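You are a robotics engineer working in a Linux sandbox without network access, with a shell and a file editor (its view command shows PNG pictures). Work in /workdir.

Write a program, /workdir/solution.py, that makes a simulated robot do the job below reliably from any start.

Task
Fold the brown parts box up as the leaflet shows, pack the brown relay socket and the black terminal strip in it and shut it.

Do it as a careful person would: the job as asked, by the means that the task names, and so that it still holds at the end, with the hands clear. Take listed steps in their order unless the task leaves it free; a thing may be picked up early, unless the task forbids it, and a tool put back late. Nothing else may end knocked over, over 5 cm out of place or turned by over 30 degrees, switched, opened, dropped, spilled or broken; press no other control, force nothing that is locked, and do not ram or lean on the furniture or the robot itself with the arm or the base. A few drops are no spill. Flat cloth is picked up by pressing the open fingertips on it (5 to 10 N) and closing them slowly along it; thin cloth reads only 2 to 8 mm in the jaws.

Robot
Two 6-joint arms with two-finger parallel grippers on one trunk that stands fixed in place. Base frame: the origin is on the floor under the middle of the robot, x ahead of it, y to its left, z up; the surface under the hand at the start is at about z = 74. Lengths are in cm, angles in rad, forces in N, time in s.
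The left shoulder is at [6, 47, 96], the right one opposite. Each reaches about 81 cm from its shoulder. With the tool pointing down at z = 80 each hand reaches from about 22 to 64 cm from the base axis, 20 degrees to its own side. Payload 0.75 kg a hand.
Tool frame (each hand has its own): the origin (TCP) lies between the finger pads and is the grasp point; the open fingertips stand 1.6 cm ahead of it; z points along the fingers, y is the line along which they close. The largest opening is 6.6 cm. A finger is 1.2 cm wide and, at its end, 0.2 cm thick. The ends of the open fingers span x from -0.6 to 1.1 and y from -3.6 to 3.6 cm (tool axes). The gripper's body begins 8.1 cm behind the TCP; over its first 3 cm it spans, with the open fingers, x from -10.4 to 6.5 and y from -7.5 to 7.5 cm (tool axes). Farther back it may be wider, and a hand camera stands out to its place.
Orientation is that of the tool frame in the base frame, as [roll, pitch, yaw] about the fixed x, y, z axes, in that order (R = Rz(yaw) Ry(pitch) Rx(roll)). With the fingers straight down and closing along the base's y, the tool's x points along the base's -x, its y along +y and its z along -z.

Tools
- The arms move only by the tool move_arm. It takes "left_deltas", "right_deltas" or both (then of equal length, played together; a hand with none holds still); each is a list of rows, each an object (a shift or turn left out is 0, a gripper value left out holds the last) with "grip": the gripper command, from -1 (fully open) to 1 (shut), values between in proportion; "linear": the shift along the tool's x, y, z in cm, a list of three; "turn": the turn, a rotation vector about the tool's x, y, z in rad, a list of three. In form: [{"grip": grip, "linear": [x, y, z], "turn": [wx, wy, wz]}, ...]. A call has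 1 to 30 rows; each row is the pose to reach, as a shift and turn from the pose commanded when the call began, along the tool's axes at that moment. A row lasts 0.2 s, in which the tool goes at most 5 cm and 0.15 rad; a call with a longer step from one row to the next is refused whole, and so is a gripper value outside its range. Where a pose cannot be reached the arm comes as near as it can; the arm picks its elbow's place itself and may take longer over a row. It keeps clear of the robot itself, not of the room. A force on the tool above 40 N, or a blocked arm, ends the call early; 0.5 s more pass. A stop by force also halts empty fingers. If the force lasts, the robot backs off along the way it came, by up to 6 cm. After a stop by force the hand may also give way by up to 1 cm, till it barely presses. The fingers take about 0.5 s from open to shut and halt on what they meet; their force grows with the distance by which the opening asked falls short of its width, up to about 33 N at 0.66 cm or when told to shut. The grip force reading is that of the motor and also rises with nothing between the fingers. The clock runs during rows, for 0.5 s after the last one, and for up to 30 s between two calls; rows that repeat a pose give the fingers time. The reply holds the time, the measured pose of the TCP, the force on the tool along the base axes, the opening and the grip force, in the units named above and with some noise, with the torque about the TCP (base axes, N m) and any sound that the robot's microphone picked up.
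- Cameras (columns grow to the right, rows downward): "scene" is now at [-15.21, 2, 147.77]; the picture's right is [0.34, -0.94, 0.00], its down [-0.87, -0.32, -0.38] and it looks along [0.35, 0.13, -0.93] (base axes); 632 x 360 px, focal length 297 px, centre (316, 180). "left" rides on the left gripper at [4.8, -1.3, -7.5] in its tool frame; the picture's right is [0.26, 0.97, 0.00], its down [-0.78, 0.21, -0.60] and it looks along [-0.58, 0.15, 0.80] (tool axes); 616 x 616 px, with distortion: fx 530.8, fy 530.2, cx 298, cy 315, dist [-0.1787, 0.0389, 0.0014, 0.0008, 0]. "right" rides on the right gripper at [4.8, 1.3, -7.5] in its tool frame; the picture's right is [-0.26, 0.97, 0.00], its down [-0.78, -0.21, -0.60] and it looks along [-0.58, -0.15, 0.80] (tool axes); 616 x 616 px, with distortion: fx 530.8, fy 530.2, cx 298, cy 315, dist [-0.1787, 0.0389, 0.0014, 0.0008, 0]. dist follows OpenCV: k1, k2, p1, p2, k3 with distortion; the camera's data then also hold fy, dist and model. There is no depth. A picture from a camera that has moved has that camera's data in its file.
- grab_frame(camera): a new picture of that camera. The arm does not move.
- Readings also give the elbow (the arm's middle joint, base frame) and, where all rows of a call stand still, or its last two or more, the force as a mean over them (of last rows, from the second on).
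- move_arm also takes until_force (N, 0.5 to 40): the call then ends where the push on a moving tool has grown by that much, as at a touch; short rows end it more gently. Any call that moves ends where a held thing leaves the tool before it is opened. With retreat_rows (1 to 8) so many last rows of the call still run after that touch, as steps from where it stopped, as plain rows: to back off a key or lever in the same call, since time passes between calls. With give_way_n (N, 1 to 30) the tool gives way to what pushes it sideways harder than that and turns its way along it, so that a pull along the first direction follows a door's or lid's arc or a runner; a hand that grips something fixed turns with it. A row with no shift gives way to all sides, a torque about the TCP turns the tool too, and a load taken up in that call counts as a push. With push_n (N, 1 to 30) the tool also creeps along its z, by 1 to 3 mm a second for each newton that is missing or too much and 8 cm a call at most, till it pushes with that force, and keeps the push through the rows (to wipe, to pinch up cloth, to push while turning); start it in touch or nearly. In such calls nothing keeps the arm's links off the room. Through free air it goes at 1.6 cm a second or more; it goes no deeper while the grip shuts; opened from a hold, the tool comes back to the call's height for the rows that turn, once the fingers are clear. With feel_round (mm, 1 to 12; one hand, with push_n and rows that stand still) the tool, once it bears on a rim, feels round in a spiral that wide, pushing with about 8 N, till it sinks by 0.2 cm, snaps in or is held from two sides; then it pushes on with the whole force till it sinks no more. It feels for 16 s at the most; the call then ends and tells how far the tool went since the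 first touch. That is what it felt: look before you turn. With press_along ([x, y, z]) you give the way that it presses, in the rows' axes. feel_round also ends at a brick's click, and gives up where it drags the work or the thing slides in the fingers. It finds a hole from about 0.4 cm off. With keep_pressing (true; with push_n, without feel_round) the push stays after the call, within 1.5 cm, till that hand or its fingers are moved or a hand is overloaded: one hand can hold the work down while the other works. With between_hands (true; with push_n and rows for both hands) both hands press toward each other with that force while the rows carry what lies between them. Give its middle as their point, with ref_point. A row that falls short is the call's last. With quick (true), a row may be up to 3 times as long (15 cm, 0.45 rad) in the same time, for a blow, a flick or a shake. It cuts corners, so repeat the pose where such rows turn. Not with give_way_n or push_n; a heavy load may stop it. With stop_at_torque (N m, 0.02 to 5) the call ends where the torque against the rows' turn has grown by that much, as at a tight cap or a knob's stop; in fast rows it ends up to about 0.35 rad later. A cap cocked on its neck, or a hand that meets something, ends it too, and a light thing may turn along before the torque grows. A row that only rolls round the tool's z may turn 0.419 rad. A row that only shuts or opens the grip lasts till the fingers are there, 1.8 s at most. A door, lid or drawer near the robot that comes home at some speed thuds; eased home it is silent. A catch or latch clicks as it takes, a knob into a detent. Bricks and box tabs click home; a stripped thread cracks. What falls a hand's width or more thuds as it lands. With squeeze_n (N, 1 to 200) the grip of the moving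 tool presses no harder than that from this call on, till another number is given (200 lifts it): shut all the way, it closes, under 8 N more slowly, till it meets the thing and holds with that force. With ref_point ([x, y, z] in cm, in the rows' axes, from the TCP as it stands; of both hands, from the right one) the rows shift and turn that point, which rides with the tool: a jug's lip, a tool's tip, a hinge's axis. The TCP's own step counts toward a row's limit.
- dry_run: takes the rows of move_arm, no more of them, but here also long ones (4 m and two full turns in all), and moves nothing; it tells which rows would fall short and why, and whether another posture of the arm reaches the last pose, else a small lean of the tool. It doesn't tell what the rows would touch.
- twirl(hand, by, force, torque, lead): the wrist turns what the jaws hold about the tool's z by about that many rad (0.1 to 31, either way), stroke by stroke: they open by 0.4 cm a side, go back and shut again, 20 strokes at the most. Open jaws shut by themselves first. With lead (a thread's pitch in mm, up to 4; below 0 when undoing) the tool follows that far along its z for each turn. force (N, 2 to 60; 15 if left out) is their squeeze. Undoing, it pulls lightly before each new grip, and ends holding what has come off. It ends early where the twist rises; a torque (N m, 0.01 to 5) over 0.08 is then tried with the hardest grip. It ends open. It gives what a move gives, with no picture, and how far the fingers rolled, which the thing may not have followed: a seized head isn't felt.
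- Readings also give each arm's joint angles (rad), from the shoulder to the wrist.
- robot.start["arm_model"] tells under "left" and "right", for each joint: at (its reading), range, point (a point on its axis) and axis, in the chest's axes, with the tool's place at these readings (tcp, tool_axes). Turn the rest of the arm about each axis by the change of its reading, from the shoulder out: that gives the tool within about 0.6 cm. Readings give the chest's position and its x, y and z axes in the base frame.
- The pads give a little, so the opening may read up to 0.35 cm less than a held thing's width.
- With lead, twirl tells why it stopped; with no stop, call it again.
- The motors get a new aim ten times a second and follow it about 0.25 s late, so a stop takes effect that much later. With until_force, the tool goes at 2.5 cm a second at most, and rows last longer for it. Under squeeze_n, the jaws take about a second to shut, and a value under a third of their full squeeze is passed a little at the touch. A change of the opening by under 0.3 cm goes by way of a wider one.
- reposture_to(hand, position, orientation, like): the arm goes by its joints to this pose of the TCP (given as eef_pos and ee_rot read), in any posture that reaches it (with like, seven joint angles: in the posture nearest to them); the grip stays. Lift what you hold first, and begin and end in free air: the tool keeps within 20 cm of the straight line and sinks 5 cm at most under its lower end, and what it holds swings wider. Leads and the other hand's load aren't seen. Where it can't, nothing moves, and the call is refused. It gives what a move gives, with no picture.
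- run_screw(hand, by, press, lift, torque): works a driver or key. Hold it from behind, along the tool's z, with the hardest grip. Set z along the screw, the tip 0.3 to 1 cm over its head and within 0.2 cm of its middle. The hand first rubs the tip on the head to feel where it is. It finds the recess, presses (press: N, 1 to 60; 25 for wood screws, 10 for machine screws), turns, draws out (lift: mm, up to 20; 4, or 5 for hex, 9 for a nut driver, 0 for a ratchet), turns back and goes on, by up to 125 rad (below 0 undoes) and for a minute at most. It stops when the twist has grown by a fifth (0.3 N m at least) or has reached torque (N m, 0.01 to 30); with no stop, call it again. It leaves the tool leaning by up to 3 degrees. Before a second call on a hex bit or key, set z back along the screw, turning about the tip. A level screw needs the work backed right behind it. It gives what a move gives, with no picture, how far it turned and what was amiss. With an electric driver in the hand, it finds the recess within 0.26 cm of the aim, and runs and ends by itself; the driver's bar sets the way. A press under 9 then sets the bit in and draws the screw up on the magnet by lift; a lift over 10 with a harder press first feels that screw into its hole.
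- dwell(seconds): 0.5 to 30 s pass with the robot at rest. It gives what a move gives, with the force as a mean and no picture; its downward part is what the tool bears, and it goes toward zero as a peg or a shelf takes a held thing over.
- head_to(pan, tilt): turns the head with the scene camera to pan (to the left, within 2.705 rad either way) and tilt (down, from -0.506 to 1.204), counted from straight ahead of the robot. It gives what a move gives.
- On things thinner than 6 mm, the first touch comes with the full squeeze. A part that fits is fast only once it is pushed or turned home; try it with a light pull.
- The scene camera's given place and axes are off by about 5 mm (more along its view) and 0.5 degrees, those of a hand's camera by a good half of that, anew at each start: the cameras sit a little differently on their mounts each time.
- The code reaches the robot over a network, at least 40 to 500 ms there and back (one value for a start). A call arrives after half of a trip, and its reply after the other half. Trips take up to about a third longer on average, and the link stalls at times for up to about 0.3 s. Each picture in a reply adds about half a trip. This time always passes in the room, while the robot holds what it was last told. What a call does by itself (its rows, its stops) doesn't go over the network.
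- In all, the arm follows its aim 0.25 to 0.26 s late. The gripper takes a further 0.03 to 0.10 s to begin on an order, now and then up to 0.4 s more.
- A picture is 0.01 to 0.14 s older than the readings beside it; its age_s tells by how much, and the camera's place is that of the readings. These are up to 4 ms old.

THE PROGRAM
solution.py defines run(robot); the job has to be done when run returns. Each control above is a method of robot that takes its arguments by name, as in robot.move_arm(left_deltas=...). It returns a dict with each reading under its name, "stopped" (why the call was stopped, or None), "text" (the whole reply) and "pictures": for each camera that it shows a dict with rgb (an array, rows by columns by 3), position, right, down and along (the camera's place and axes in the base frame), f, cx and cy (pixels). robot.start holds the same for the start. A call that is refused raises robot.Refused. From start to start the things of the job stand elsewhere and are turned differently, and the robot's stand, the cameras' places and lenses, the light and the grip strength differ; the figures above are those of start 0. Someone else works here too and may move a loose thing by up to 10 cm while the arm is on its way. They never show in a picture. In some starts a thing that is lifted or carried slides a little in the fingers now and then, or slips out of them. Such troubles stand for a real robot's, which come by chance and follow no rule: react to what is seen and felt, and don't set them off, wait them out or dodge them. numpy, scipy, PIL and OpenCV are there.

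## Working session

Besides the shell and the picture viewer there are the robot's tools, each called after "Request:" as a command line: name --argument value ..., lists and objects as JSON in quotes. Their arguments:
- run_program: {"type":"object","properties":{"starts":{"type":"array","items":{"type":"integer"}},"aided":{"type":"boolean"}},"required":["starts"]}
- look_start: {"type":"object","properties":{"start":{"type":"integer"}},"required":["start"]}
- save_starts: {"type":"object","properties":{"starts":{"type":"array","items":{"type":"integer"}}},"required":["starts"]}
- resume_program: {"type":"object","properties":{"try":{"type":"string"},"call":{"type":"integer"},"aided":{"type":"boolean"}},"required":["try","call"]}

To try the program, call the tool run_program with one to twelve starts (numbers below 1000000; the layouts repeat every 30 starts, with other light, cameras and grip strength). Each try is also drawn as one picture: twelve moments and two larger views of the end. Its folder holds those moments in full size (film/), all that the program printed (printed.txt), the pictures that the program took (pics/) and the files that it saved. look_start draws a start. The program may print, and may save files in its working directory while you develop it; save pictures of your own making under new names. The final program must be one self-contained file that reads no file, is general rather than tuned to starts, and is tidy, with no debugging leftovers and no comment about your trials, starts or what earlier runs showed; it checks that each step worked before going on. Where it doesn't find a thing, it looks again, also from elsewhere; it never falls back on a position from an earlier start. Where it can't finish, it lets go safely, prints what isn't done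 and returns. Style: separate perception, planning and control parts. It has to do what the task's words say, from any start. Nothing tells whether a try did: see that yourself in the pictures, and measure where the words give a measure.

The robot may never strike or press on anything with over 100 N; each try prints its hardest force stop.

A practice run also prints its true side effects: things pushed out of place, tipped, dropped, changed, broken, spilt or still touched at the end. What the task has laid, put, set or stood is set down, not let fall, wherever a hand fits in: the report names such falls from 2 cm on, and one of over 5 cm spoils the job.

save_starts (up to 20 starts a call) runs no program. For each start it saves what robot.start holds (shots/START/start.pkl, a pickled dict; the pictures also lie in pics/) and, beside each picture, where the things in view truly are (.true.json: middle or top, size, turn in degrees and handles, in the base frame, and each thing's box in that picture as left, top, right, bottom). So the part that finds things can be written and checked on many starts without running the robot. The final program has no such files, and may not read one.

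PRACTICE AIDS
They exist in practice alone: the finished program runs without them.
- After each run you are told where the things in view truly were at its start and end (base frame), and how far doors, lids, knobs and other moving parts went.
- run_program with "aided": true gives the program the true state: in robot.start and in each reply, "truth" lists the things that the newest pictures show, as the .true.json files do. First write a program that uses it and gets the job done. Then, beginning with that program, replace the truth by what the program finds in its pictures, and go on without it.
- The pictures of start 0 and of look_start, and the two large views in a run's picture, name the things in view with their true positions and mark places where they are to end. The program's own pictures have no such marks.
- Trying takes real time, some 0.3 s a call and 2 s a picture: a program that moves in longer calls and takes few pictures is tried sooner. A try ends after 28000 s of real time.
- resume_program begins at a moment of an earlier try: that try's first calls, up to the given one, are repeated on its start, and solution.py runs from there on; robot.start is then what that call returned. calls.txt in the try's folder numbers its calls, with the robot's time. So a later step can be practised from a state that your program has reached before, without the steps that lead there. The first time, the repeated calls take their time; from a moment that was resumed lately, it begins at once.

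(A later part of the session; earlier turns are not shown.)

```bash
cd /workdir && cat src/d_control.py
```

```text
# ======================================================================
# Control
# ======================================================================

class Arm:
    """One arm. Its commands lead the wanted pose by the joints' sag and friction and by the wanted force."""

    STIFFNESS = np.array([85, 220, 220, 25, 55, 10]) * 100.0       # N cm / rad
    SAG = np.array([0, 2.5, 2.3, 10, 7.5, 0]) * 1e-3               # rad per N m of the arm's weight
    FRICTION = np.array([4.5, 4, 9.5, 2.5, 2.5, 6]) * 1e-3         # rad
    LOAD_FRICTION = np.array([0, 1.15, 0, 2, 1.2, 0]) * 1e-3       # rad per N m

    def __init__(self, body, name):
        self.body, self.name = body, name
        self.nominal = self.kin = Kinematics(body.reading['arm_model'][name])
        self.way = Way(NONE, np.eye(3), OPEN)
        self.q, self.command = None, None
        self.lead, self.trim = np.zeros(6), np.zeros(6)

    def read(self, key):
        return self.body.reading[f'{self.name}_{key}']

    def measured_joints(self):
        rot = Rotation.from_euler('xyz', self.read('ee_rot')).as_matrix()
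        return self.nominal.inverse(np.array(self.read('eef_pos')), rot, np.array(self.read('joint angles'))[JOINTS])[0]

    def measured(self):
        return Way(*self.kin.forward(self.measured_joints())[:2], self.read('finger_gap'))

    def sync(self):
        """Command the present pose outright, so that the rows that follow have a known origin."""
        self.q = self.measured_joints()
        self.way = self.measured().but(gap=self.way.gap)
        self.lead, self.trim = np.zeros(6), np.zeros(6)
        pos, rot, _ = self.nominal.forward(self.q - self.SAG * self.kin.weight(self.q))
        self.command = Way(pos, rot, self.way.gap)
        try:
            self.body.reading = self.body.robot.reposture_to(
                hand=self.name, position=pos.tolist(), orientation=Rotation.from_matrix(rot).as_euler('xyz').tolist(),
                like=self.read('joint angles'))
        except self.body.robot.Refused:
            self.command = Way(*self.nominal.forward(self.q)[:2], self.way.gap)

    def calibrate(self, offsets):
        self.kin = Kinematics(self.nominal.model, offsets)
        self.way = Way(*self.kin.forward(self.q)[:2], self.way.gap, self.way.force)

    def solve(self, rows):
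        """Joint angles along rows, or None if one of them is out of reach."""
        q, path = self.q, []
        for way in rows:
            q, reached = self.kin.inverse(way.pos, way.rot, q)
            if not reached:
                return None
            path.append(q)
        return path

    def dead_band(self, weight):
        return self.FRICTION + self.LOAD_FRICTION * np.abs(weight)

    def aim(self, way, q):
        """The pose to command so that the joints come to q and the fingertips exert the way's force."""
        weight = self.kin.weight(q)
        band = self.dead_band(weight)
        self.lead = np.clip(self.lead + 3 * (q - self.q), -band, band)
        self.trim = self.trim * np.exp(-np.abs(q - self.q) / 0.15)
        self.way, self.q = way, q
        jac = self.kin.forward(q)[2]
        torque = jac[:3].T @ way.force + jac[3:].T @ np.cross(1.6 * way.rot[:, 2], way.force)
        aim = q + self.lead + self.trim - self.SAG * weight + torque / self.STIFFNESS
        return Way(*self.nominal.forward(np.clip(aim, *self.kin.limits.T))[:2], way.gap)

    def deltas(self, aims):
        pos, rot = self.command.pos, self.command.rot
        self.command = aims[-1]
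        return [{'grip': float(np.clip(1 - 2 * aim.gap / OPEN, -1, 1)), 'linear': (rot.T @ (aim.pos - pos)).tolist(),
                 'turn': log_rot(rot.T @ aim.rot).tolist()} for aim in aims]

    def go(self, *ways, step=3.5, rest=0, **options):
        rows = interpolate(self.way, ways, step)
        self.body.play({self: rows + rows[-1:] * rest}, **options)

    def route(self, way):
        """Rows to a far pose, along a straight line in joint space."""
        goal = self.kin.posture(way.pos, way.rot)
        if goal is None:
            raise Trouble(f'the {self.name} hand cannot reach')
        fine = [self.kin.forward(q)[:2] for q in np.linspace(self.q, goal, 21)]
        pace = max(max(np.linalg.norm(b[0] - a[0]) / 3.8, np.linalg.norm(log_rot(a[1].T @ b[1])) / 0.135)
                   for a, b in zip(fine, fine[1:]))
        count = max(1, math.ceil(20 * max(pace, np.abs(goal - self.q).max() / 20 / 0.25)))
        return [Way(*self.kin.forward(q)[:2], way.gap) for q in np.linspace(self.q, goal, count + 1)[1:]]

    def travel(self, way, *then, step=3.5):
        self.body.play({self: self.route(way) + interpolate(way, then, step)})

    def settle(self, tolerance=0.15):
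        """Take out what the joints' friction has left of the way."""
        for _ in range(3):
            if np.linalg.norm(self.measured().pos - self.way.pos) < tolerance:
                return
            miss = self.q - self.measured_joints()
            miss[np.abs(miss) < 0.001] = 0
            edge = 0.8 * self.dead_band(self.kin.weight(self.q)) * np.sign(miss)
            stuck = (edge - self.lead) * miss > 0
            self.trim += np.where(stuck, 0.5, 1) * miss
            self.lead = np.where(stuck, edge, self.lead)
            self.go(self.way)

    def press(self, way, force, **options):
        """Come down on what lies at way and bear on it with that force."""
        touch = way.but(-0.15 * UP, force=NONE)
        self.go(touch, touch, way.but(force=-force * UP), step=0.5, rest=1, **options)
        for _ in range(6):
            height = self.measured().pos[2] - self.way.pos[2]
            if abs(height) > 0.15:
                self.go(self.way.but(shift=height * UP))
            if height > -0.04 * force:
                return self.way.pos[2] - way.pos[2]
        raise Trouble(f'the {self.name} hand found nothing to press on')

    def lift(self, by=9):
        self.go(self.way.but(0.6 * UP, force=NONE), self.way.but(by * UP, force=NONE))


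class Body:
    """The robot with both arms; plays rows and keeps the last readings."""

    def __init__(self, robot):
        self.robot, self.reading, self.clicks = robot, robot.start, 0
        self.left, self.right = Arm(self, 'left'), Arm(self, 'right')
        self.left.sync()
        self.right.sync()

    def play(self, rows, **options):
        count = max(len(r) for r in rows.values())
        rows = {arm: r + r[-1:] * (count - len(r)) for arm, r in rows.items()}
        joints = {arm: arm.solve(r) for arm, r in rows.items()}
        for arm in rows:
            if joints[arm] is None:
                raise Trouble(f'the {arm.name} hand cannot reach')
        aims, source = {arm: [arm.command] for arm in rows}, []
        for k in range(count):
            goal = {arm: arm.aim(rows[arm][k], joints[arm][k]) for arm in rows}
            steps = np.array([distance(aims[arm][-1], goal[arm]) for arm in rows]) / (4.9, 0.147)
            parts = max(1, math.ceil(steps.max()))
            source += [k] * parts
            for arm in rows:
                aims[arm] += between(aims[arm][-1], goal[arm], parts)
        for k in range(0, len(source), 30):
            deltas = {f'{arm.name}_deltas': arm.deltas(aims[arm][k + 1:k + 31]) for arm in rows}
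            try:
                self.reading = self.robot.move_arm(**deltas, **options)
                stopped, text = self.reading['stopped'], self.reading['text']
            except self.robot.Refused as refusal:
                stopped = text = str(refusal)
            self.clicks += text.count('click')
            if stopped or 'out of reach' in text:
                idle = {arm: arm.way for arm in (self.left, self.right) if arm not in rows}
                self.left.sync()
                self.right.sync()
                for arm, way in idle.items():
                    arm.go(way)
                if stopped and 'left the tool' in stopped:
                    done = source[min(len(source) - 1, k + int(re.search(r'row (\d+)', text).group(1)))]
                    return self.play({arm: interpolate(arm.way, r[done:], 3.8) for arm, r in rows.items()}, **options)
                raise Trouble(f'a move ended early: {stopped or "out of reach"}')

    def both(self, left, right, step=3.5, **options):
        self.play({self.left: interpolate(self.left.way, left, step),
                   self.right: interpolate(self.right.way, right, step)}, **options)

    def travel(self, left, right):
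        self.play({self.left: self.left.route(left), self.right: self.right.route(right)})

    def wait(self, seconds):
        self.reading = self.robot.dwell(seconds=seconds)
```

```bash
cd /workdir && cat src/e_job.py
```

```text
# ======================================================================
# The job: each step acts, looks whether it worked, and is tried again if not
# ======================================================================

def around(box, name, width, step):
    return {name: (box.folds[name] - width, box.folds[name] + width, step)}


class Job:
    def __init__(self, robot):
        self.body, self.eyes = Body(robot), Eyes()
        self.left, self.right = self.body.left, self.body.right
        self.box = self.places = None
        self.calibrated = self.locked = False
        self.packed = []

    def steps(self):
        """(what it is, the action, the test that it is done, tries) in the leaflet's order."""
        def folded(name, least):
            return lambda: self.box.folds[name] >= least

        steps = [('finding the blank', self.survey, lambda: self.places, 3),
                 ('lining the blank up', self.calibrate, lambda: self.calibrated, 4)]
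        for side in (FAR, NEAR):
            steps += [('raising a side', partial(self.raise_side, side), folded(('side', side), 86), 6)]
        for side in (NEAR, FAR):
            steps += [('turning the ears in', partial(self.turn_ears, side), partial(self.ears_in, side), 4)]
        steps += [('raising the front wall', self.raise_front, folded('front', 22), 4),
                  ('rolling the inner wall over', self.roll_inner, lambda: self.locked, 4),
                  ('raising the back wall', self.raise_back, lambda: self.box.folds['back'] + self.box.folds['lid'] > 45, 4)]
        for side in (NEAR, FAR):
            steps += [('folding a wing', partial(self.fold_wing, side), folded(('wing', side), 81), 4)]
        steps += [('folding the flap', self.fold_flap, folded('flap', 40), 4)]
        for count in (1, 2):
            steps += [('packing a part', self.pack, lambda count=count: len(self.packed) >= count, 6)]
        return steps + [('shutting the lid', self.shut, self.is_shut, 3)]

    def work(self, what, act, done, tries):
        for attempt in range(tries):
            try:
                act(attempt)
            except Trouble as trouble:
                print(f'{what}: {trouble}')
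                self.withdraw()
                self.review()
            if done():
                return
        raise Trouble(what)

    # ------------------------------------------------------------------ looking

    def look(self, camera):
        picture = self.body.robot.grab_frame(camera=camera)['pictures'][camera]
        if camera == 'scene':
            return self.eyes.view(camera, picture)
        arm = getattr(self.body, camera)
        return self.eyes.view(camera, picture, arm.nominal, arm.measured_joints(), arm.read('finger_gap'))

    def observe(self, *doubts, hand=None):
        views = [self.look('scene')] + ([self.look(hand.name)] if hand else [])
        box = track(self.box, views, doubts)
        if box is None:
            raise Trouble('the box does not look as it should')
        self.box = box

    def confirm(self, *doubts, hand=None):
        """Look once more with the hands in place, before they touch."""
        before = self.box
        self.observe(*doubts, hand=hand)
        if np.linalg.norm(self.box.origin - before.origin) > 1.6 or abs(wrap(self.box.heading - before.heading)) > 6:
            raise Trouble('the box has been moved')

    def expect(self, folds):
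        self.box = self.box.folded(folds)

    def review(self):
        """After a trouble: look at all the creases that the present step may have changed."""
        if self.box:
            try:
                self.observe(*self.doubts)
            except Trouble as trouble:
                print(trouble)

    def survey(self, attempt):
        self.doubts = []
        self.body.robot.head_to(pan=(0, 0.3, -0.3)[attempt], tilt=0.9)
        self.body.travel(REST['left'], REST['right'])
        view = self.look('scene')
        box = track(locate(Box(40, -10, 0), view, 40, np.arange(-180, 180, 4)), [view], [])
        if box is None:
            raise Trouble('it is not in sight')
        self.box, self.places = box, Places(Surroundings(view, box))

    def calibrate(self, attempt):
        self.bring(*self.places.side[FAR], tolerance=1.5)
        self.body.travel(REST['left'], REST['right'])
        self.observe()
        before, views = self.box, []
        for arm in (self.right, self.left):
            for way in survey_ways(before, arm.name):
                if feasible(arm.kin, way):
                    arm.travel(way)
                    views.append(self.look(arm.name))
            arm.travel(REST[arm.name])
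        views.append(self.look('scene'))
        if agreement(before, views[-1:])[0] < 0.88:
            raise Trouble('the blank has been moved')
        self.box = self.eyes.calibrate(before, views)
        if agreement(self.box, views[:-1])[0] < 0.85:
            raise Trouble('the cameras do not agree')
        for arm in (self.left, self.right):
            arm.calibrate(self.eyes.errors[arm.name][6:])
        self.places, self.calibrated = Places(Surroundings(views[-1], self.box)), True

    # ------------------------------------------------------------------ holding and moving the box

    def withdraw(self):
        """Let go and take both hands clear."""
        for arm in (self.right, self.left):
            try:
                loose = arm.way.but(gap=min(OPEN, arm.read('finger_gap') + 1.2), force=NONE)
                arm.go(loose, squeeze_n=200)
                if loose.tip()[2] < TABLE + 24:
                    self.back_off(arm)
                arm.travel(REST[arm.name])
            except Trouble as trouble:
                print(trouble)

    def back_off(self, arm):
        out = drawn_back(arm.way, 6)
        high = out.but(max(0, TABLE + 14 - out.tip()[2]) * UP + 0.15 * (arm.kin.shoulder - out.pos) * (1, 1, 0))
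        arm.go(*next((ways for ways in ([out, high], [out]) if arm.solve(interpolate(arm.way, ways, 3.5))), [arm.way.but(7 * UP)]))

    def hold(self, arm, way, force):
        arm.travel(way.but(8 * UP), way.but(0.8 * UP))
        arm.settle(0.3)
        arm.press(way, force)

    def is_at(self, x, y, tolerance):
        return math.hypot(self.box.x - x, self.box.y - y) < tolerance and abs(wrap(self.box.heading - SQUARE)) < 3 * tolerance

    def bring(self, x, y, tolerance=1.0):
        """Put the box in a place, by whichever hold its state allows."""
        for _ in range(3):
            if self.is_at(x, y, tolerance):
                return
            goal = self.box.placed(x, y, SQUARE)
            if self.locked:
                self.carry(self.left, wall_grips, goal)
            elif self.box.folds['side', FAR] > 60:
                self.carry(self.right, side_grips, goal)
            else:
                self.drag(goal, tolerance)
            self.observe()
        if not self.is_at(x, y, 1.5 * tolerance):
            raise Trouble('the box did not come to its place')

    def drag(self, goal, tolerance):
        spots = {self.left: [(u, w) for u in (16.5, 10.4) for w in (0, 4, -4)],
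                 self.right: [(u, w) for u in (-16, -10.4, -4) for w in (0, -5, 5)]}
        ways = {arm: drag_ways(arm.kin, self.box, goal, spots[arm])[0] for arm in spots}
        self.body.travel(*[way.but(7 * UP) for way in ways.values()])
        self.confirm()
        for arm, way in ways.items():
            arm.go(way.but(2 * UP))
            arm.press(way.but(0.8 * UP), 10)
        for _ in range(4):
            count = 2 + math.ceil(max(np.linalg.norm(goal.origin - self.box.origin) / 1.3, abs(wrap(goal.heading - self.box.heading)) / 3))
            self.body.play({arm: drag_path(arm.way, self.box, goal, count) for arm in ways})
            self.box = self.box.placed(goal.x, goal.y, goal.heading)
            self.observe()
            if self.is_at(goal.x, goal.y, 0.6 * tolerance):
                break
        self.body.both(*[[arm.way.but(0.6 * UP, force=NONE), arm.way.but(9 * UP, force=NONE)] for arm in ways])

    def take(self, arm, grips, goal):
        """Pinch the box and slide it to the goal; the hand stays shut on it."""
        start = grips(arm.kin, self.box, goal)[0]
        arm.travel(start.but(7 * UP))
        self.confirm()
        start, end = grips(arm.kin, self.box, goal)
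        arm.go(start.but(7 * UP), start)
        arm.settle(0.25)
        arm.go(start.but(gap=0))
        arm.go(end.but(gap=0), step=2)
        arm.settle(0.2)
        self.box = self.box.placed(goal.x, goal.y, goal.heading)

    def let_go(self, arm):
        arm.go(arm.way.but(gap=3), arm.way.but(7 * UP, 3))

    def carry(self, arm, grips, goal):
        self.clear(self.left if arm is self.right else self.right)
        self.take(arm, grips, goal)
        self.let_go(arm)

    def clear(self, arm):
        """Take a hand off the box and out of the other's way."""
        if arm.way.force.any():
            arm.lift()
        if np.linalg.norm(arm.way.pos - self.box.origin) < 27:
            way = bearing(self.box, 26, 0, self.box.U, 25, OPEN).but(13 * UP) if arm is self.left else REST['right']
            arm.travel(way if feasible(arm.kin, way) else REST[arm.name])

    # ------------------------------------------------------------------ sides and ears

    def raise_side(self, side, attempt):
        name = ('side', side)
        ears = [{('ear', side, end): (-76, 20, 3)} for end in (FRONT, BACK)]
        self.doubts = [{name: (0, 104, 2)}, *ears]
        self.bring(*self.places.side[side])
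        self.clear(self.left)
        if self.box.folds[name] < 8:
            self.prise(side, (2.1, 3.0, 1.3, 2.6, 3.5, 1.7)[attempt])
        self.right.travel(SidePlan(self.box, side).at(6.7, 6.5))
        self.confirm({name: (0, 104, 2)}, hand=self.right)
        if self.box.folds[name] < 6:
            raise Trouble('it has sprung flat again')
        self.fold_over(side, 8 + 6 * (self.box.folds[name] > 60))
        self.expect({name: 92, ('ear', side, FRONT): -35, ('ear', side, BACK): -35})
        self.observe({name: (0, 104, 2)}, *ears, hand=self.right)

    def prise(self, side, tilt):
        arm = self.right
        arm.travel(SidePlan(self.box, side).straddle(tilt).but(6 * UP))
        self.confirm(hand=arm)
        plan = SidePlan(self.box, side)
        down = plan.straddle(tilt)
        arm.go(down.but(0.8 * UP))
        arm.settle()
        arm.press(down.but(0.1 * UP), 15)
        arm.go(arm.way.but(gap=4.88), squeeze_n=12)
        way, pivot = arm.way, arm.measured().tip(-plan.out)
        for angles in ((0, 0.4, 0.8, 1.2, 1.6, 2, 2.5, 3, 3.7, 4.5, 6, 8, 11), np.linspace(15, 36, 6)):
            if arm.read('finger_gap') > 5.05:
                arm.go(*plan.prise(way, pivot, angles), step=1)
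        caught = arm.read('finger_gap') > 5.05
        arm.go(arm.way.but(0.4 * UP, force=NONE), arm.way.but(0.4 * UP, OPEN, NONE), squeeze_n=200, rest=1)
        arm.go(arm.way.but(3 * UP))
        self.expect({('side', side): 15 * caught})

    def fold_over(self, side, seconds):
        plan, arm = SidePlan(self.box, side), self.right
        self.hold(self.left, plan.hold(self.left.kin), 20)
        self.left.go(self.left.way.but(force=self.left.way.force + 3 * plan.out))
        arm.go(plan.at(6.7, 5), plan.at(6.5, 0.45), step=1.5)
        arm.settle(0.2)
        arm.go(*plan.rise(), step=1)
        arm.settle(0.2)
        for force in range(13, 21):
            angle = plan.angle(arm.measured())
            if angle > 153:
                break
            arm.go(plan.further(min(158, angle + 5), force), rest=5)
        self.body.wait(seconds)
        arm.go(*plan.leave())

    def ear_in(self, side, end):
        return self.box.folds['ear', side, end] >= (80 if end == FRONT else 72)

    def ears_in(self, side):
        return self.ear_in(side, FRONT) and self.ear_in(side, BACK)

    def turn_ears(self, side, attempt):
        arm = self.right
        self.doubts = [{('ear', side, end): (-76, 112, 3)} for end in (FRONT, BACK)]
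        self.bring(*self.places.side[side])
        if self.left.way.force.any():
            self.left.lift()
        self.hold(self.left, bearing(self.box, 18.2, 0, self.box.U, 38, OPEN), 15)
        for end in (BACK, FRONT):
            if not self.ear_in(side, end):
                plan = EarPlan(self.box, side, end)
                arm.travel(plan.at(plan.begin, 3).but(7 * UP))
                self.confirm(around(self.box, plan.name, 15, 3))
                plan = EarPlan(self.box, side, end)
                arm.go(plan.at(plan.begin, 3).but(7 * UP), plan.at(plan.begin, 3))
                arm.settle(0.25)
                arm.go(*plan.swing())
                self.body.wait((6 if end == FRONT else 2) + 5 * attempt)
                arm.go(*plan.leave())
                self.expect({plan.name: 88})
        arm.travel(overhead(self.box))
        self.observe(around(self.box, ('side', side), 8, 2), *self.doubts, hand=arm)

    # ------------------------------------------------------------------ the double front wall

    def raise_front(self, attempt):
        left, right = self.left, self.right
        self.doubts = [{'front': (0, 80, 3)}]
        self.clear(left)
        self.take(right, side_grips, self.box.placed(*self.places.front, SQUARE))
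        self.observe()
        plan, grip = FrontPlan(self.box), right.way
        outside = plan.under(1.0, 12.8)
        left.travel(outside.but(8 * UP), outside)
        left.settle(0.2)
        right.go(plan.tilted(grip), step=1)
        right.settle(0.2)
        left.go(plan.under(1.3, 10.2), plan.under(4), step=1)
        right.go(grip, step=1)
        left.go(*map(plan.under, range(10, 81, 7)), step=2)
        self.body.wait(2)
        left.go(*map(plan.under, (70, 60, 50)), drawn_back(plan.under(45), 6))
        self.expect({'front': 42})
        self.clear(left)
        self.observe(*self.doubts)
        if self.box.folds['front'] >= 22:
            goal = self.box.placed(*self.places.roll, SQUARE)
            right.go(grip.but(goal.origin - self.box.origin), step=2)
            right.settle(0.2)
            self.box = self.box.placed(goal.x, goal.y, self.box.heading)
        self.let_go(right)
        self.observe(*self.doubts)

    def roll_inner(self, attempt):
        left = self.left
        self.doubts = [{'front': (20, 95, 5), 'top': (0, 90, 10)}, {'inner': (0, 90, 6)}]
        self.bring(*self.places.roll, tolerance=1.3)
        self.hold(self.right, bearing(self.box, -4.5, 0, self.box.U, -28, 0.8), 12)
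        left.travel(FrontPlan(self.box).approach().but(5 * UP + 2 * self.box.U))
        self.confirm(around(self.box, 'front', 12, 3), hand=left)
        plan = FrontPlan(self.box)
        left.go(plan.approach())
        left.settle(0.2)
        left.go(*plan.raise_wall(), step=0.8)
        left.go(*plan.roll(), step=0.6)
        self.close_wall(plan)
        self.expect({'front': 90, 'top': 90, 'inner': 90})
        top = plan.flat_on_top()
        left.go(left.way.but(gap=2.5), left.way.but(7 * UP, 2.5), top.but(2.5 * UP), top.but(0.6 * UP))
        left.settle()
        left.press(top, 18)
        left.lift(3)
        left.go(wall_grips(left.kin, self.box, self.box)[0].but(8 * UP))
        self.observe(*self.doubts, hand=left)
        if self.box.folds['front'] > 78 and self.box.folds['top'] + self.box.folds['inner'] > 150:
            self.locked = True
            self.expect({name: 90 for name in self.box.folds if name in ('front', 'top', 'inner') or name[0] in ('side', 'ear')})

    def close_wall(self, plan):
        """Pinch the inner wall shut against the front wall, rocking its tabs past the base."""
        left = self.left
        left.go(plan.pinch(2.8, 0.9, 0, -3 * UP), step=0.4, rest=2)
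        z = left.measured().tip()[2] - TABLE
        left.go(plan.pinch(2.3, z + 0.1), plan.pinch(1.5, z + 0.3, 2), step=1)
        left.go(left.way.but(gap=0), rest=3)
        for up, lean in ((0.7, 5), (0.5, -2), (0.7, 5), (0.5, -2)):
            if left.read('finger_gap') > 1.0:
                left.go(plan.pinch(1.1, z + up, lean).but(gap=0), rest=3)
        left.go(plan.pinch(0.9, z, -2, -10 * UP).but(gap=0), rest=3)
        closed = left.read('finger_gap') < 1.3
        left.go(plan.pinch(1.2, 1.0), plan.pinch(1.8, 1.0).but(0.3 * self.box.U), rest=1)
        if not closed:
            raise Trouble('the inner wall has jammed')

    # ------------------------------------------------------------------ back wall, wings and flap

    def hold_wall(self):
        if not self.left.way.force.any():
            self.left.travel(ledge(self.box, 7, 12))
            self.confirm()
            self.left.go(ledge(self.box, 7, 8), ledge(self.box, 6.6, 6.6))
            self.left.settle(0.25)
            self.left.press(ledge(self.box, 6.6, 5.9), 14)

    def lid_doubts(self):
        return [around(self.box, 'back', 16, 4) | around(self.box, 'lid', 12, 4), around(self.box, 'flap', 24, 3)]

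    def raise_back(self, attempt):
        left, right = self.left, self.right
        self.doubts = [{'back': (0, 70, 5), 'lid': (0, 50, 5)}]
        self.clear(right)
        if left.way.force.any():
            left.lift()
        self.take(left, wall_grips, self.box.placed(*self.places.lid, SQUARE))
        self.observe()
        plan, grip = LidPlan(self.box), left.way
        outside = plan.under(3, OPEN).but(-6 * self.box.U)
        right.travel(outside.but(10 * UP), outside)
        left.go(plan.tilted(grip))
        right.go(plan.under(3, OPEN), step=1.5)
        left.go(grip)
        self.let_go(left)
        self.hold_wall()
        plan = LidPlan(self.box)
        right.go(*plan.raise_back(), step=2.5)
        self.body.wait(6)
        right.go(*plan.leave_back())
        self.expect({'back': 45, 'lid': 30})
        self.observe(*self.doubts)

    def swing(self, at, begin, top, gap, seconds, end):
        """Pinch a panel at one angle, swing it to another, hold it there and let it come back."""
        arm = self.right
        arm.travel(drawn_back(at(begin, 4), 6), at(begin, 4))
        arm.settle(0.25)
        arm.go(at(begin, gap))
        arm.go(*[at(a, gap) for a in np.linspace(begin, top, math.ceil((top - begin) / 6.5) + 1)[1:]])
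        self.body.wait(seconds)
        back = [at(a, 1.4) for a in np.linspace(top - 17, end + 8, 6)]
        arm.go(at(top - 10, 0.8), *back, at(end, 2.5), drawn_back(at(end, 2.5), 6))

    def fold_wing(self, side, attempt):
        name = ('wing', side)
        self.doubts = [*self.lid_doubts(), {name: (-10, 110, 3)}]
        self.bring(*self.places.lid, tolerance=1.5)
        self.hold_wall()
        self.swing(partial(LidPlan(self.box).wing, side), self.box.folds[name], 151, 0, 8 + 6 * attempt, 88)
        self.expect({name: 88})
        self.observe(*self.doubts)

    def fold_flap(self, attempt):
        self.doubts = [self.lid_doubts()[0], {'flap': (-30, 100, 3)}]
        self.bring(*self.places.lid, tolerance=1.5)
        self.hold_wall()
        self.swing(LidPlan(self.box).flap, self.box.folds['flap'], 108, 0.33, 2 + 4 * attempt, 66)
        self.expect({'flap': 54, 'back': 56 - self.box.folds['lid']})
        self.observe(*self.doubts)

    # ------------------------------------------------------------------ packing and shutting

    def loose_parts(self):
        """The parts that the head sees outside the box, those on the board first."""
        self.withdraw_gently()
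        self.observe()
        parts = [part for part in find_parts(self.look('scene'), (45, 10), 42, 4)
                 if np.linalg.norm((part.foot - self.left.kin.shoulder)[:2]) < 76 and not self.box.holds(part.foot)]
        return sorted(parts, key=lambda part: (-part.foot[2], np.linalg.norm(part.foot - self.box.origin)))

    def withdraw_gently(self):
        if self.left.way.force.any():
            self.left.lift()
        self.body.travel(REST['left'], REST['right'])

    def examine(self, part):
        """The part as the left hand's camera shows it from close by, or None if it is none."""
        for way in part_viewpoints(self.left.kin, part)[:3]:
            self.left.travel(way)
            seen = [p for p in find_parts(self.look('left'), part.foot, 9, 12) if 3.9 < p.size[0] < 6 and 2.1 < p.size[1] < 5.4]
            seen = min(seen, key=lambda p: np.linalg.norm(p.foot - part.foot), default=None)
            if seen and np.linalg.norm(seen.foot - part.foot) < 3:
                return seen
        return None

    def pack(self, attempt):
        left = self.left
        self.doubts = self.lid_doubts()
        self.bring(*self.places.lid, tolerance=1.5)
        part = next(filter(None, map(self.examine, self.loose_parts())), None)
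        if part is None:
            raise Trouble('no part is in sight')
        plan = PackPlan(left.kin, self.box, part, (3.4, -3.4)[len(self.packed)])
        left.travel(plan.grip.but(6 * UP), plan.grip.but(2.5 * UP))
        left.settle()
        left.go(plan.grip, step=1.5)
        left.settle()
        left.go(left.way.but(gap=0), squeeze_n=25, rest=2)
        width = left.read('finger_gap')
        if not 2 < width < 5.8:
            left.go(plan.grip, squeeze_n=200)
            raise Trouble('the part is not in the jaws')
        low, over = plan.carry()
        for ways in ([left.way.but(2.8 * UP)], [low], over):
            left.go(*ways, step=2.5)
            if left.read('finger_gap') < width - 1.2:
                raise Trouble('the part has slipped out')
        left.go(plan.drop.but(0.8 * UP), step=1.5)
        left.settle(0.25)
        left.go(plan.drop.but(force=-2 * UP), step=0.4, rest=1)
        loose = left.way.but(gap=min(OPEN, width + 1.0), force=NONE)
        left.go(loose, rest=2, squeeze_n=200)
        left.go(drawn_back(loose, 3), drawn_back(loose, 3).but(8 * UP))
        self.packed.append(part)

    def is_shut(self):
        return self.box.folds['back'] > 80 and self.box.folds['back'] + self.box.folds['lid'] > 170

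    def shut(self, attempt):
        left, right = self.left, self.right
        self.doubts = [{'back': (10, 95, 5), 'lid': (15, 100, 5)}, {'flap': (-10, 110, 4)}]
        self.observe(*self.lid_doubts())
        self.bring(*self.places.lid, tolerance=1.5)
        self.hold_wall()
        plan, flap = ShutPlan(self.box), self.box.folds['flap']
        right.travel(*plan.approach())
        right.go(*plan.raise_back(), step=1)
        right.go(*plan.lower_lid(), step=0.5)
        right.settle()
        self.expect({'back': 90, 'lid': 61})
        self.observe(*self.lid_doubts())
        plan, U = ShutPlan(self.box), self.box.U
        left.go(left.way.but(0.5 * UP, force=NONE), left.way.but(1.5 * UP + 4.5 * U, force=NONE), plan.horn(61, flap, push=0).but(1.5 * U))
        self.body.both([plan.horn(61, a, push=np.interp(a, (flap, flap + 25), (0, 3))) for a in np.linspace(flap, 103, 8)],
                       [plan.cradle(61, force, min(3, force)) for force in np.linspace(2, 4.5, 8)], step=1.5)
        self.body.both([plan.horn(65, 105, 6.2), plan.horn(70, 105, 6.2), plan.horn(70, 104, 6.2)],
                       [plan.cradle(66, 6, 3), plan.cradle(72, 7, 3), plan.cradle(77, 7, 3)], step=0.3)
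        right.settle()
        self.body.both([left.way.but(1.5 * U + 0.5 * UP, force=NONE), ledge(self.box, 11, 9, 0)], [plan.cradle(78, 5)], step=1.5)
        right.go(plan.cradle(83, 6), plan.cradle(90, 7), step=0.5, rest=2)
        self.expect({'lid': 90, 'flap': 90})
        top = ledge(self.box, 4.5, 5.9, 0)
        left.go(top.but(4 * UP), top.but(UP))
        left.press(top, 10)
        self.body.wait(15)
        right.go(drawn_back(right.way, 6))
        self.withdraw_gently()
        self.body.wait(4)
        self.observe(*self.doubts)


def run(robot):
    job = Job(robot)
    steps = job.steps()
    for index, step in enumerate(steps):
        try:
            job.work(*step)
        except Trouble:
            job.withdraw()
            print('Not done:', ', '.join(dict.fromkeys(what for what, *_ in steps[index:])))
            return
    print('The box is folded, packed and shut.')
```

```bash
cd /workdir && cat dev/harness.py && cat dev/mk.py && cat dev/dry.py && cat dev/pt.py
```

```text
# ---------------- development harness (not part of the final program) ----------------
import pickle, base64, io, sys
np.set_printoptions(precision=2, suppress=True, linewidth=200)
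FAKE = False; RESUME = None; LAST = 99; LOG = []; QUIET = True
TN = {'right side': ('side', 1), 'left side': ('side', -1), 'right front ear': ('ear', 1, 1), 'left front ear': ('ear', -1, 1),
      'right back ear': ('ear', 1, -1), 'left back ear': ('ear', -1, -1), 'front wall': 'front', 'wall top': 'top', 'inner wall': 'inner',
      'back wall': 'back', 'lid': 'lid', 'right lid wing': ('wing', 1), 'left lid wing': ('wing', -1), 'lid flap': 'flap'}
def short(k):
    return k[:2] if isinstance(k, str) else k[0][0] + 'NF'[k[1] < 0] + ('fb'[k[2] < 0] if len(k) > 2 else '')
def log(*a):
    with open('log.txt', 'a') as f: f.write(' '.join(map(str, a)) + '\n')
_print = print
def print(*a):
    log('!!', *a); _print(*a)
def where():
    f = sys._getframe(); names = []
    while f:
        if f.f_code.co_name in vars(Job) and f.f_code.co_name not in ('work', 'look', 'observe', '__init__') and isinstance(f.f_locals.get('self'), Job): names.append(f'{f.f_code.co_name}')
        f = f.f_back
    return '<'.join(names[:2])
class Spy:
    def __init__(s, robot):
        s.r = robot; s.start = robot.start; s.n = 0; s.T = {}; s.Refused = robot.Refused; s.t = 0; s.take(robot.start); s.fresh = {}
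    def take(s, r):
        t = r.get('truth'); t = t['things'] if isinstance(t, dict) else t or []
        s.fresh = {x['name']: x for x in t}; s.T.update(s.fresh)
    def __getattr__(s, name):
        f = getattr(s.r, name)
        def call(**kw):
            try: r = f(**kw)
            except s.Refused as e: log('REFUSED', name, e); raise
            s.n += 1; s.t = r.get('t', s.t)
            if name == 'grab_frame': s.take(r)
            else:
                s.last = r
                extra = [l for l in r['text'].split('\n') if l and not l.startswith(('t:', 'left_', 'right_', 'chest', 'head', 'truth')) and 'joints allow' not in l]
                extra = [l for l in extra if 'stops so far' not in l or 'stopped' in l]
                if extra and name in ('move_arm', 'reposture_to'): log(f'  >>[{s.n}]', where(), ' | '.join(extra)[:250])
            return r
        return call
    def true_box(s):
        if 'brown parts box' not in s.T: return None
        t = s.T['brown parts box']; b = Box(t['centre'][0], t['centre'][1], wrap(t['yaw'] - 90))
        for n, x in s.T.items():
            if n[16:] in TN: b.folds[TN[n[16:]]] = x['now']
        return b
def state(b): return (b.x, b.y, b.heading, b.folds) if b else None
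def tell(job, tag, keys=()):
    spy = job.body.robot; t = spy.true_box(); b = job.box
    if b is None: return
    if t is None: return log(f'#{spy.n} t{spy.t:.0f} {tag} ({b.x:.1f},{b.y:.1f},{b.heading:.0f})', ' '.join(f'{short(k)}={b.folds[k]:.0f}' for k in keys))
    keys = list(dict.fromkeys([*keys, *[k for k in b.folds if abs(b.folds[k] - t.folds[k]) > 8]])); tilt = spy.T['brown parts box']['tilt']
    log(f'#{spy.n} t{spy.t:.0f} {tag} ({t.x:.1f}{b.x - t.x:+.2f},{t.y:.1f}{b.y - t.y:+.2f},{t.heading:.0f}{wrap(b.heading - t.heading):+.1f}' + (f',tilt{tilt}' if tilt else '') + ')',
        ' '.join(f'{short(k)}{t.folds[k]:.0f}{b.folds[k] - t.folds[k]:+.0f}' for k in keys))
_observe, _look, _play = Job.observe, Job.look, Body.play
def observe(self, *doubts, hand=None):
    if FAKE: return
    before = state(self.box)
    try: _observe(self, *doubts, hand=hand)
    finally:
        tell(self, where() + ('+' + hand.name[0] if hand else ''), [k for d in doubts for k in d])
        keep(dict(kind='observe', n=self.body.robot.n, where=where(), before=before, after=state(self.box), doubts=doubts, hand=hand and hand.name))
def keep(item):
    with open('log.pkl', 'ab') as f: pickle.dump(item, f)
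def look(self, camera):
    v = _look(self, camera); spy = self.body.robot
    keep(dict(kind='look', n=spy.n, where=where(), cam=camera, joints=v.joints, gap=v.kin and getattr(self.body, camera).read('finger_gap'), errors=self.eyes.errors, gains=self.eyes.gains,
              box=state(self.box), true=state(spy.true_box()), T={k: x for k, x in spy.T.items() if not k.startswith('brown parts box ')}))
    return v
def play(self, rows, **options):
    try: _play(self, rows, **options)
    finally:
        if not FAKE:
            for arm in rows:
                m = arm.measured()
                with open('moves.txt', 'a') as f: f.write(f"{self.robot.n} {where()} {arm.name[0]} tip{m.tip().round(1)} e{(m.pos - arm.way.pos).round(2)} r{np.degrees(log_rot(m.rot @ arm.way.rot.T)).round(1)} F{arm.read('wrist_force')} g{m.gap} f{arm.read('finger_force')}\n")
Job.observe, Job.look, Body.play = observe, look, play
def dump_state(job):
    class P(pickle.Pickler):
        def reducer_override(s, o):
            if isinstance(o, type) and globals().get(o.__name__) is o and o.__module__ == Box.__module__: return eval, (o.__name__,)
            return NotImplemented
    f = io.BytesIO(); P(f).dump(job); return f.getvalue()
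def save_state(job, index, what):
    spy = job.body.robot; job.body.robot = None; rd = job.body.reading
    job.body.reading = {k: v for k, v in rd.items() if k not in ('pictures', 'truth')}
    st = dump_state(job); job.body.robot = spy; job.body.reading = rd
    if not FAKE: pickle.dump((st, index, spy.n, spy.T), open(f'state_{index}.pkl', 'wb'))
    log(f'== {index} {what} call {spy.n} t{spy.t:.0f}')
def load_state(robot):
    class U(pickle.Unpickler):
        def find_class(s, m, n):
            return (lambda name: globals()[name]) if n == 'eval' else super().find_class(m, n)
    st, index, n, T = pickle.loads(base64.b64decode(RESUME))
    job = U(io.BytesIO(st)).load(); spy = Spy(robot); spy.T = T; spy.n = n; spy.last = job.body.reading; job.body.robot = spy
    return job, index
def run(robot):
    global JOB
    JOB, first = load_state(robot) if RESUME else (Job(Spy(robot)), 0)
    steps = JOB.steps()
    for index, step in list(enumerate(steps))[first:]:
        save_state(JOB, index, step[0])
        if index > LAST: return
        try: JOB.work(*step)
        except Trouble:
            JOB.withdraw(); print('Not done from', index, step[0]); return
        if index == 1 and not FAKE:
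            for c, e in JOB.eyes.errors.items(): log('  ', c, e[:3], np.degrees(e[3:6]), np.degrees(e[6:]))
            tell(JOB, 'calibrated'); log('  ', vars(JOB.places))
    print('DONE')
# build solution.py: mk.py [final] [last=N] [resume=RUN:step] [extra.py]
import sys,glob,base64,pickle
A=sys.argv[1:]; fs=sorted(glob.glob('/workdir/src/*.py'))+([] if 'final' in A else ['/workdir/dev/harness.py'])+[a for a in A if a.endswith('.py')]
s=''.join(open(f).read() for f in fs)
for a in A:
    if a.startswith('last='): s+=f'\nLAST={a[5:]}\n'
    if a.startswith('resume='):
        run,stage=a[7:].split(':'); d=glob.glob(f'/workdir/runs/{run}*')[0]; raw=open(f'{d}/state_{stage}.pkl','rb').read()
        s+=f'\nRESUME={base64.b64encode(raw)!r}\n'; print('resume',d.split('/')[-1],'call',pickle.loads(raw)[2])
open('/workdir/solution.py','w').write(s); compile(s,'solution.py','exec')
# offline stand-in: arm follows exactly; catches crashes, unreachable poses, near collisions
import sys,pickle,json,numpy as np,os,io,contextlib
src=open('/workdir/solution.py').read(); G={'__name__':'sol'}; exec(src,G); G['RESUME']=None
from scipy.spatial.transform import Rotation as Rot
G['Arm'].STIFFNESS=G['Arm'].STIFFNESS*1e6; G['Arm'].FRICTION=G['Arm'].SAG=G['Arm'].LOAD_FRICTION=np.zeros(6)
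n=sys.argv[1]; os.makedirs('/workdir/tmp/dry',exist_ok=True); os.chdir('/workdir/tmp/dry')
BOX={'rail':((-2,2),(-7.5,7.5),(-10.5,-7.8)),'motor':((-2.6,2.6),(-3.4,3.4),(-23,-10.5)),'cam':((4,6.5),(0.1,2.5),(-9.4,-7)),'stalk':((2,5),(0,1.8),(-10.2,-8.8)),'d405':((-11,-7),(-2.5,2.5),(-14,-9.4)),'brk':((-7,-2.5),(-1.5,1.5),(-14.5,-12))}
def grid(b): return np.stack(np.meshgrid(*[np.linspace(a,c,max(2,int((c-a)/1.5)+1)) for a,c in b]),-1).reshape(-1,3)
PTS={k:grid(b) for k,b in BOX.items()}; NAMES=np.concatenate([[k]*len(v) for k,v in PTS.items()]); ALL=np.vstack(list(PTS.values()))
def fing(g):
    return np.array([[x,s*y,1.6-d] for d in np.arange(0,9.5,1.0) for s in(1,-1) for x in(-.15-.41*min(d,7),.7+.26*min(d,7)) for y in(g/2+.07*d,g/2+.2+.43*min(d,6))])
def sdf(P,b):
    b=np.array(b); d=np.abs(P-b.mean(1))-(b[:,1]-b[:,0])/2; return np.linalg.norm(np.maximum(d,0),axis=1)+np.minimum(d.max(1),0)
FOOT=float(os.environ.get('FOOT',52))
class Fake:
    class Refused(Exception): pass
    def __init__(s):
        s.start=pickle.load(open(f'/workdir/shots/{n}/start.pkl','rb'))
        T={t['name']:t for c in('scene','right','left') for t in json.load(open(f'/workdir/shots/{n}/pics/000_{c}.true.json'))['things']}
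        s.start['truth']=list(T.values()); s.cur=dict(s.start); s.K={h:G['Kinematics'](s.start['arm_model'][h]) for h in('left','right')}; s.calls=0
        s.st={h:(np.array(s.cur[h+'_eef_pos']),Rot.from_euler('xyz',s.cur[h+'_ee_rot']).as_matrix(),6.6,np.array(s.cur[h+'_joint angles'])[G['JOINTS']]) for h in s.K}
    def check(s,hs):
        out={}
        def note(k,d,names):
            i=d.argmin(); k=k+':'+names[i]
            if d[i]<out.get(k,9): out[k]=d[i]
        W={}
        for h,(p,R,g,q) in s.st.items():
            F=fing(g); J=s.K[h].chain(q)[3]; arm=np.linspace(J[3]+(J[3]-J[4])*1.5,J[4],12)
            W[h]=(np.vstack([np.vstack([ALL*[1,1 if h=='right' else -1,1],F])@R.T+p,arm]),np.r_[NAMES,['finger']*len(F),['arm']*12],np.r_[np.zeros(len(ALL)+len(F)),np.full(12,3.5)])
        for h in hs:
            P,N,r=W[h]; o='left' if h=='right' else 'right'; p,R,g,q=s.st[o]; Q=(P-p)@R*[1,1 if o=='right' else -1,1]; nf=N!='finger'
            for k,b in BOX.items(): note(f'{h[0]}~{k}',sdf(Q,b)-r,N)
            note(f'{h[0]}~fing',np.linalg.norm(P[:,None]-W[o][0][W[o][1]=='finger'],axis=2).min(1)-r,N)
            note(f'{h[0]}~arm',np.linalg.norm(P[:,None]-W[o][0][W[o][1]=='arm'],axis=2).min(1)-r-3.5,N)
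            note(h[0]+'~plat',sdf(P,((-50,17.5),(-70,70),(78,84)))-r,N); note(h[0]+'~table',(P[:,2]-74-r)[nf],N[nf])
            note(h[0]+'~leaf',np.where(P[:,2]<102,(FOOT+(P[:,2]-74)*19.3/26.5-P[:,0])*.81,9)-r,N)
            for k in('brown relay socket','black terminal strip'):
                if k in T and 'pack' not in G['where'](): note(h[0]+'~part',sdf(P-[*T[k]['centre'][:2],0],((-2.7,2.7),(-2.7,2.7),(74,76.8)))-r,N)
            job=G.get('JOB')
            if job and job.box:
                for k,(rot,sh) in job.box.frames().items():
                    if abs(rot[2,2])>0.999 and sh[2]<74.3: continue
                    O=np.array(G['PANELS'][k][3]); b=((O[:,0].min(),O[:,0].max()),(O[:,1].min(),O[:,1].max()),(-.15,.15))
                    note(f'{h[0]}~{G["short"](k)}',(sdf((P-sh)@rot,b)-r)[nf],N[nf])
        return out
    def move_arm(s,**kw):
        s.cur=dict(s.cur,text='',stopped=None); s.calls+=1; hs=[h for h in s.K if h+'_deltas' in kw]; S0=dict(s.st); worst={}
        for i in range(len(kw[hs[0]+'_deltas'])):
            for h in hs:
                r=kw[h+'_deltas'][i]; p0,R0=S0[h][:2]; pp,RR,_,q=s.st[h]
                p=p0+R0@r['linear'];R=R0@G['exp_rot'](r['turn']); q,ok=s.K[h].inverse(p,R,q)
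                assert i<30 and np.linalg.norm(p-pp)<=5 and np.linalg.norm(G['log_rot'](RR.T@R))<=0.15,('step',np.linalg.norm(p-pp))
                s.st[h]=(p,R,(1-r['grip'])*3.3,q)
            for k,v in s.check(hs).items(): worst[k]=min(v,worst.get(k,9))
        for h in hs:
            p,R,g,q=s.st[h]; s.cur[h+'_eef_pos']=list(p);s.cur[h+'_ee_rot']=list(Rot.from_matrix(R).as_euler('xyz'));s.cur[h+'_joint angles']=list(np.insert(q,2,0)); s.cur[h+'_finger_gap']=max(round(g,2),{'prise':5.5,'pack':4.6}.get(G['where']().split('<')[0],0))
        bad=sorted([(v,k) for k,v in worst.items() if v<float(os.environ.get('TOL',1.5))])[:4]
        if bad:
            print('!!',s.calls,G['where'](),' '.join(f'{k}={v:.1f}' for v,k in bad))
        s.cur['t']=round(s.cur['t']+0.2*(i+1)+0.65,1); return s.cur
    def grab_frame(s,camera): return dict(s.start,t=s.cur['t'])
    def reposture_to(s,**k): return dict(s.cur,text='')
    def head_to(s,**k): return dict(s.cur,text='')
    def dwell(s,seconds): s.cur=dict(s.cur,t=s.cur['t']+seconds); return s.cur
f=Fake(); G['FAKE']=True; OUT=[]
G['dump_state']=lambda j:b''; G['log']=lambda *a: print(*a); G['_print']=lambda *a:None; G['keep']=lambda i:None
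Job=G['Job']; T={t['name']:t for t in f.start['truth']}; np_=np
def survey(self,attempt):
    self.doubts=[]; v=self.eyes.view('scene',f.start['pictures']['scene']); self.box=self.body.robot.true_box(); self.places=G['Places'](G['Surroundings'](v,self.box)); self.body.travel(G['REST']['left'],G['REST']['right'])
    if self.places.roll[1]<-10 or self.places.front[1]<-19: print('!!',vars(self.places))
Job.survey=survey; Job.look=lambda s,c:None; G['agreement']=lambda *a:(1,100); G['Eyes'].calibrate=lambda s,b,v:(print('!! views',len(v)) if len(v)<16 else 0,b)[1]
P0=G['Places']; G['Surroundings0']=G['Surroundings']
cal0=Job.calibrate
def cal(self,a):
    p=self.places; G['Surroundings']=lambda *a:None; G['Places']=lambda *a:p; cal0(self,a)
Job.calibrate=cal
PARTS=[G['Part'](T[k]['centre'],75,T[k]['yaw']+o,np.array(z)) for k,o,z in(('brown relay socket',90,(5.2,4.6)),('black terminal strip',0,(4.8,3))) if k in T]
G['find_parts']=lambda v,c,*a:PARTS[len(G['JOB'].packed):] or PARTS
o=io.StringIO()
try:
    with contextlib.redirect_stdout(o): G['run'](f)
    end=f"dry end t {f.cur['t']} calls {f.calls}"
except Exception:
    import traceback; end=''.join(l for l in traceback.format_exc().splitlines(True) if 'File' in l or not l.startswith(' '))[-600:]
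print('\n'.join(l for l in o.getvalue().split('\n') if l.startswith('!!') or len(sys.argv)>2)); print(end)
import sys,glob,pickle,json,time
for f in ('src/a_base.py','src/b_perception.py'): exec(open('/workdir/'+f).read())
exec(open('/workdir/dev/wrap.py').read().split('class Spy')[0])
def load(f): return pickle.load(open(f,'rb'))
def mkview(eyes,D,st):
    cam=D['cam']
    if cam=='scene': return eyes.view(cam,D['pic'])
    K=Kinematics(st['arm_model'][cam]); rd=D['read']
    q=K.inverse(np.array(rd[cam+'_eef_pos']),Rotation.from_euler('xyz',rd[cam+'_ee_rot']).as_matrix(),np.array(rd[cam+'_joint angles'])[JOINTS])[0]
    return eyes.view(cam,D['pic'],K,q,rd[cam+'_finger_gap'])
def tbox(T):
    t=T['brown parts box']; b=Box(t['centre'][0],t['centre'][1],wrap(t['yaw']-90))
    for n,x in T.items():
        if n[16:] in TN: b.folds[TN[n[16:]]]=x['now']
    return b
def draw(view,box,reach=0.6,S=500,crop=True):
    im=np.clip(view.rgb,0,255).astype(np.uint8); k=1; o=np.zeros(2)
    if view.camera=='scene':
        c=view.project(box.at(-6,0,3)).astype(int); o=np.array([np.clip(c[0]-100,0,432),np.clip(c[1]-100,0,160)]); im=im[o[1]:o[1]+200,o[0]:o[0]+200]
    k=S/im.shape[0]; im=cv2.resize(im,(S,S),interpolation=cv2.INTER_CUBIC)
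    e=Edges(view,box,reach); fr=OUTLINE.frames(box); P=np.einsum('nij,nj->ni',fr[0][e.panel],e.flat)+fr[1][e.panel]
    for p,f,r,s in zip((view.project(P)-o+.5)*k,e.found,e.rim,e.support):
        cv2.circle(im,tuple(int(v*4) for v in p),8,(0,0,255) if f and r else (0,255,255) if f else (255,0,0) if s<0 else (255,255,255),-1,cv2.LINE_AA,2)
    return im if view.camera=='scene' else np.rot90(im,2).copy()
def montage(ims,n=3,tags=None):
    ims=list(ims)
    for im,t in zip(ims,tags or []): cv2.putText(im,str(t),(4,18),0,0.6,(255,0,0),2)
    while len(ims)%n: ims.append(ims[0]*0)
    cv2.imwrite('/workdir/tmp/s.png',np.vstack([np.hstack(ims[i:i+n]) for i in range(0,len(ims),n)])[...,::-1])
```

```bash
cd /workdir && python3 dev/mk.py
```

```text
(no output)
```

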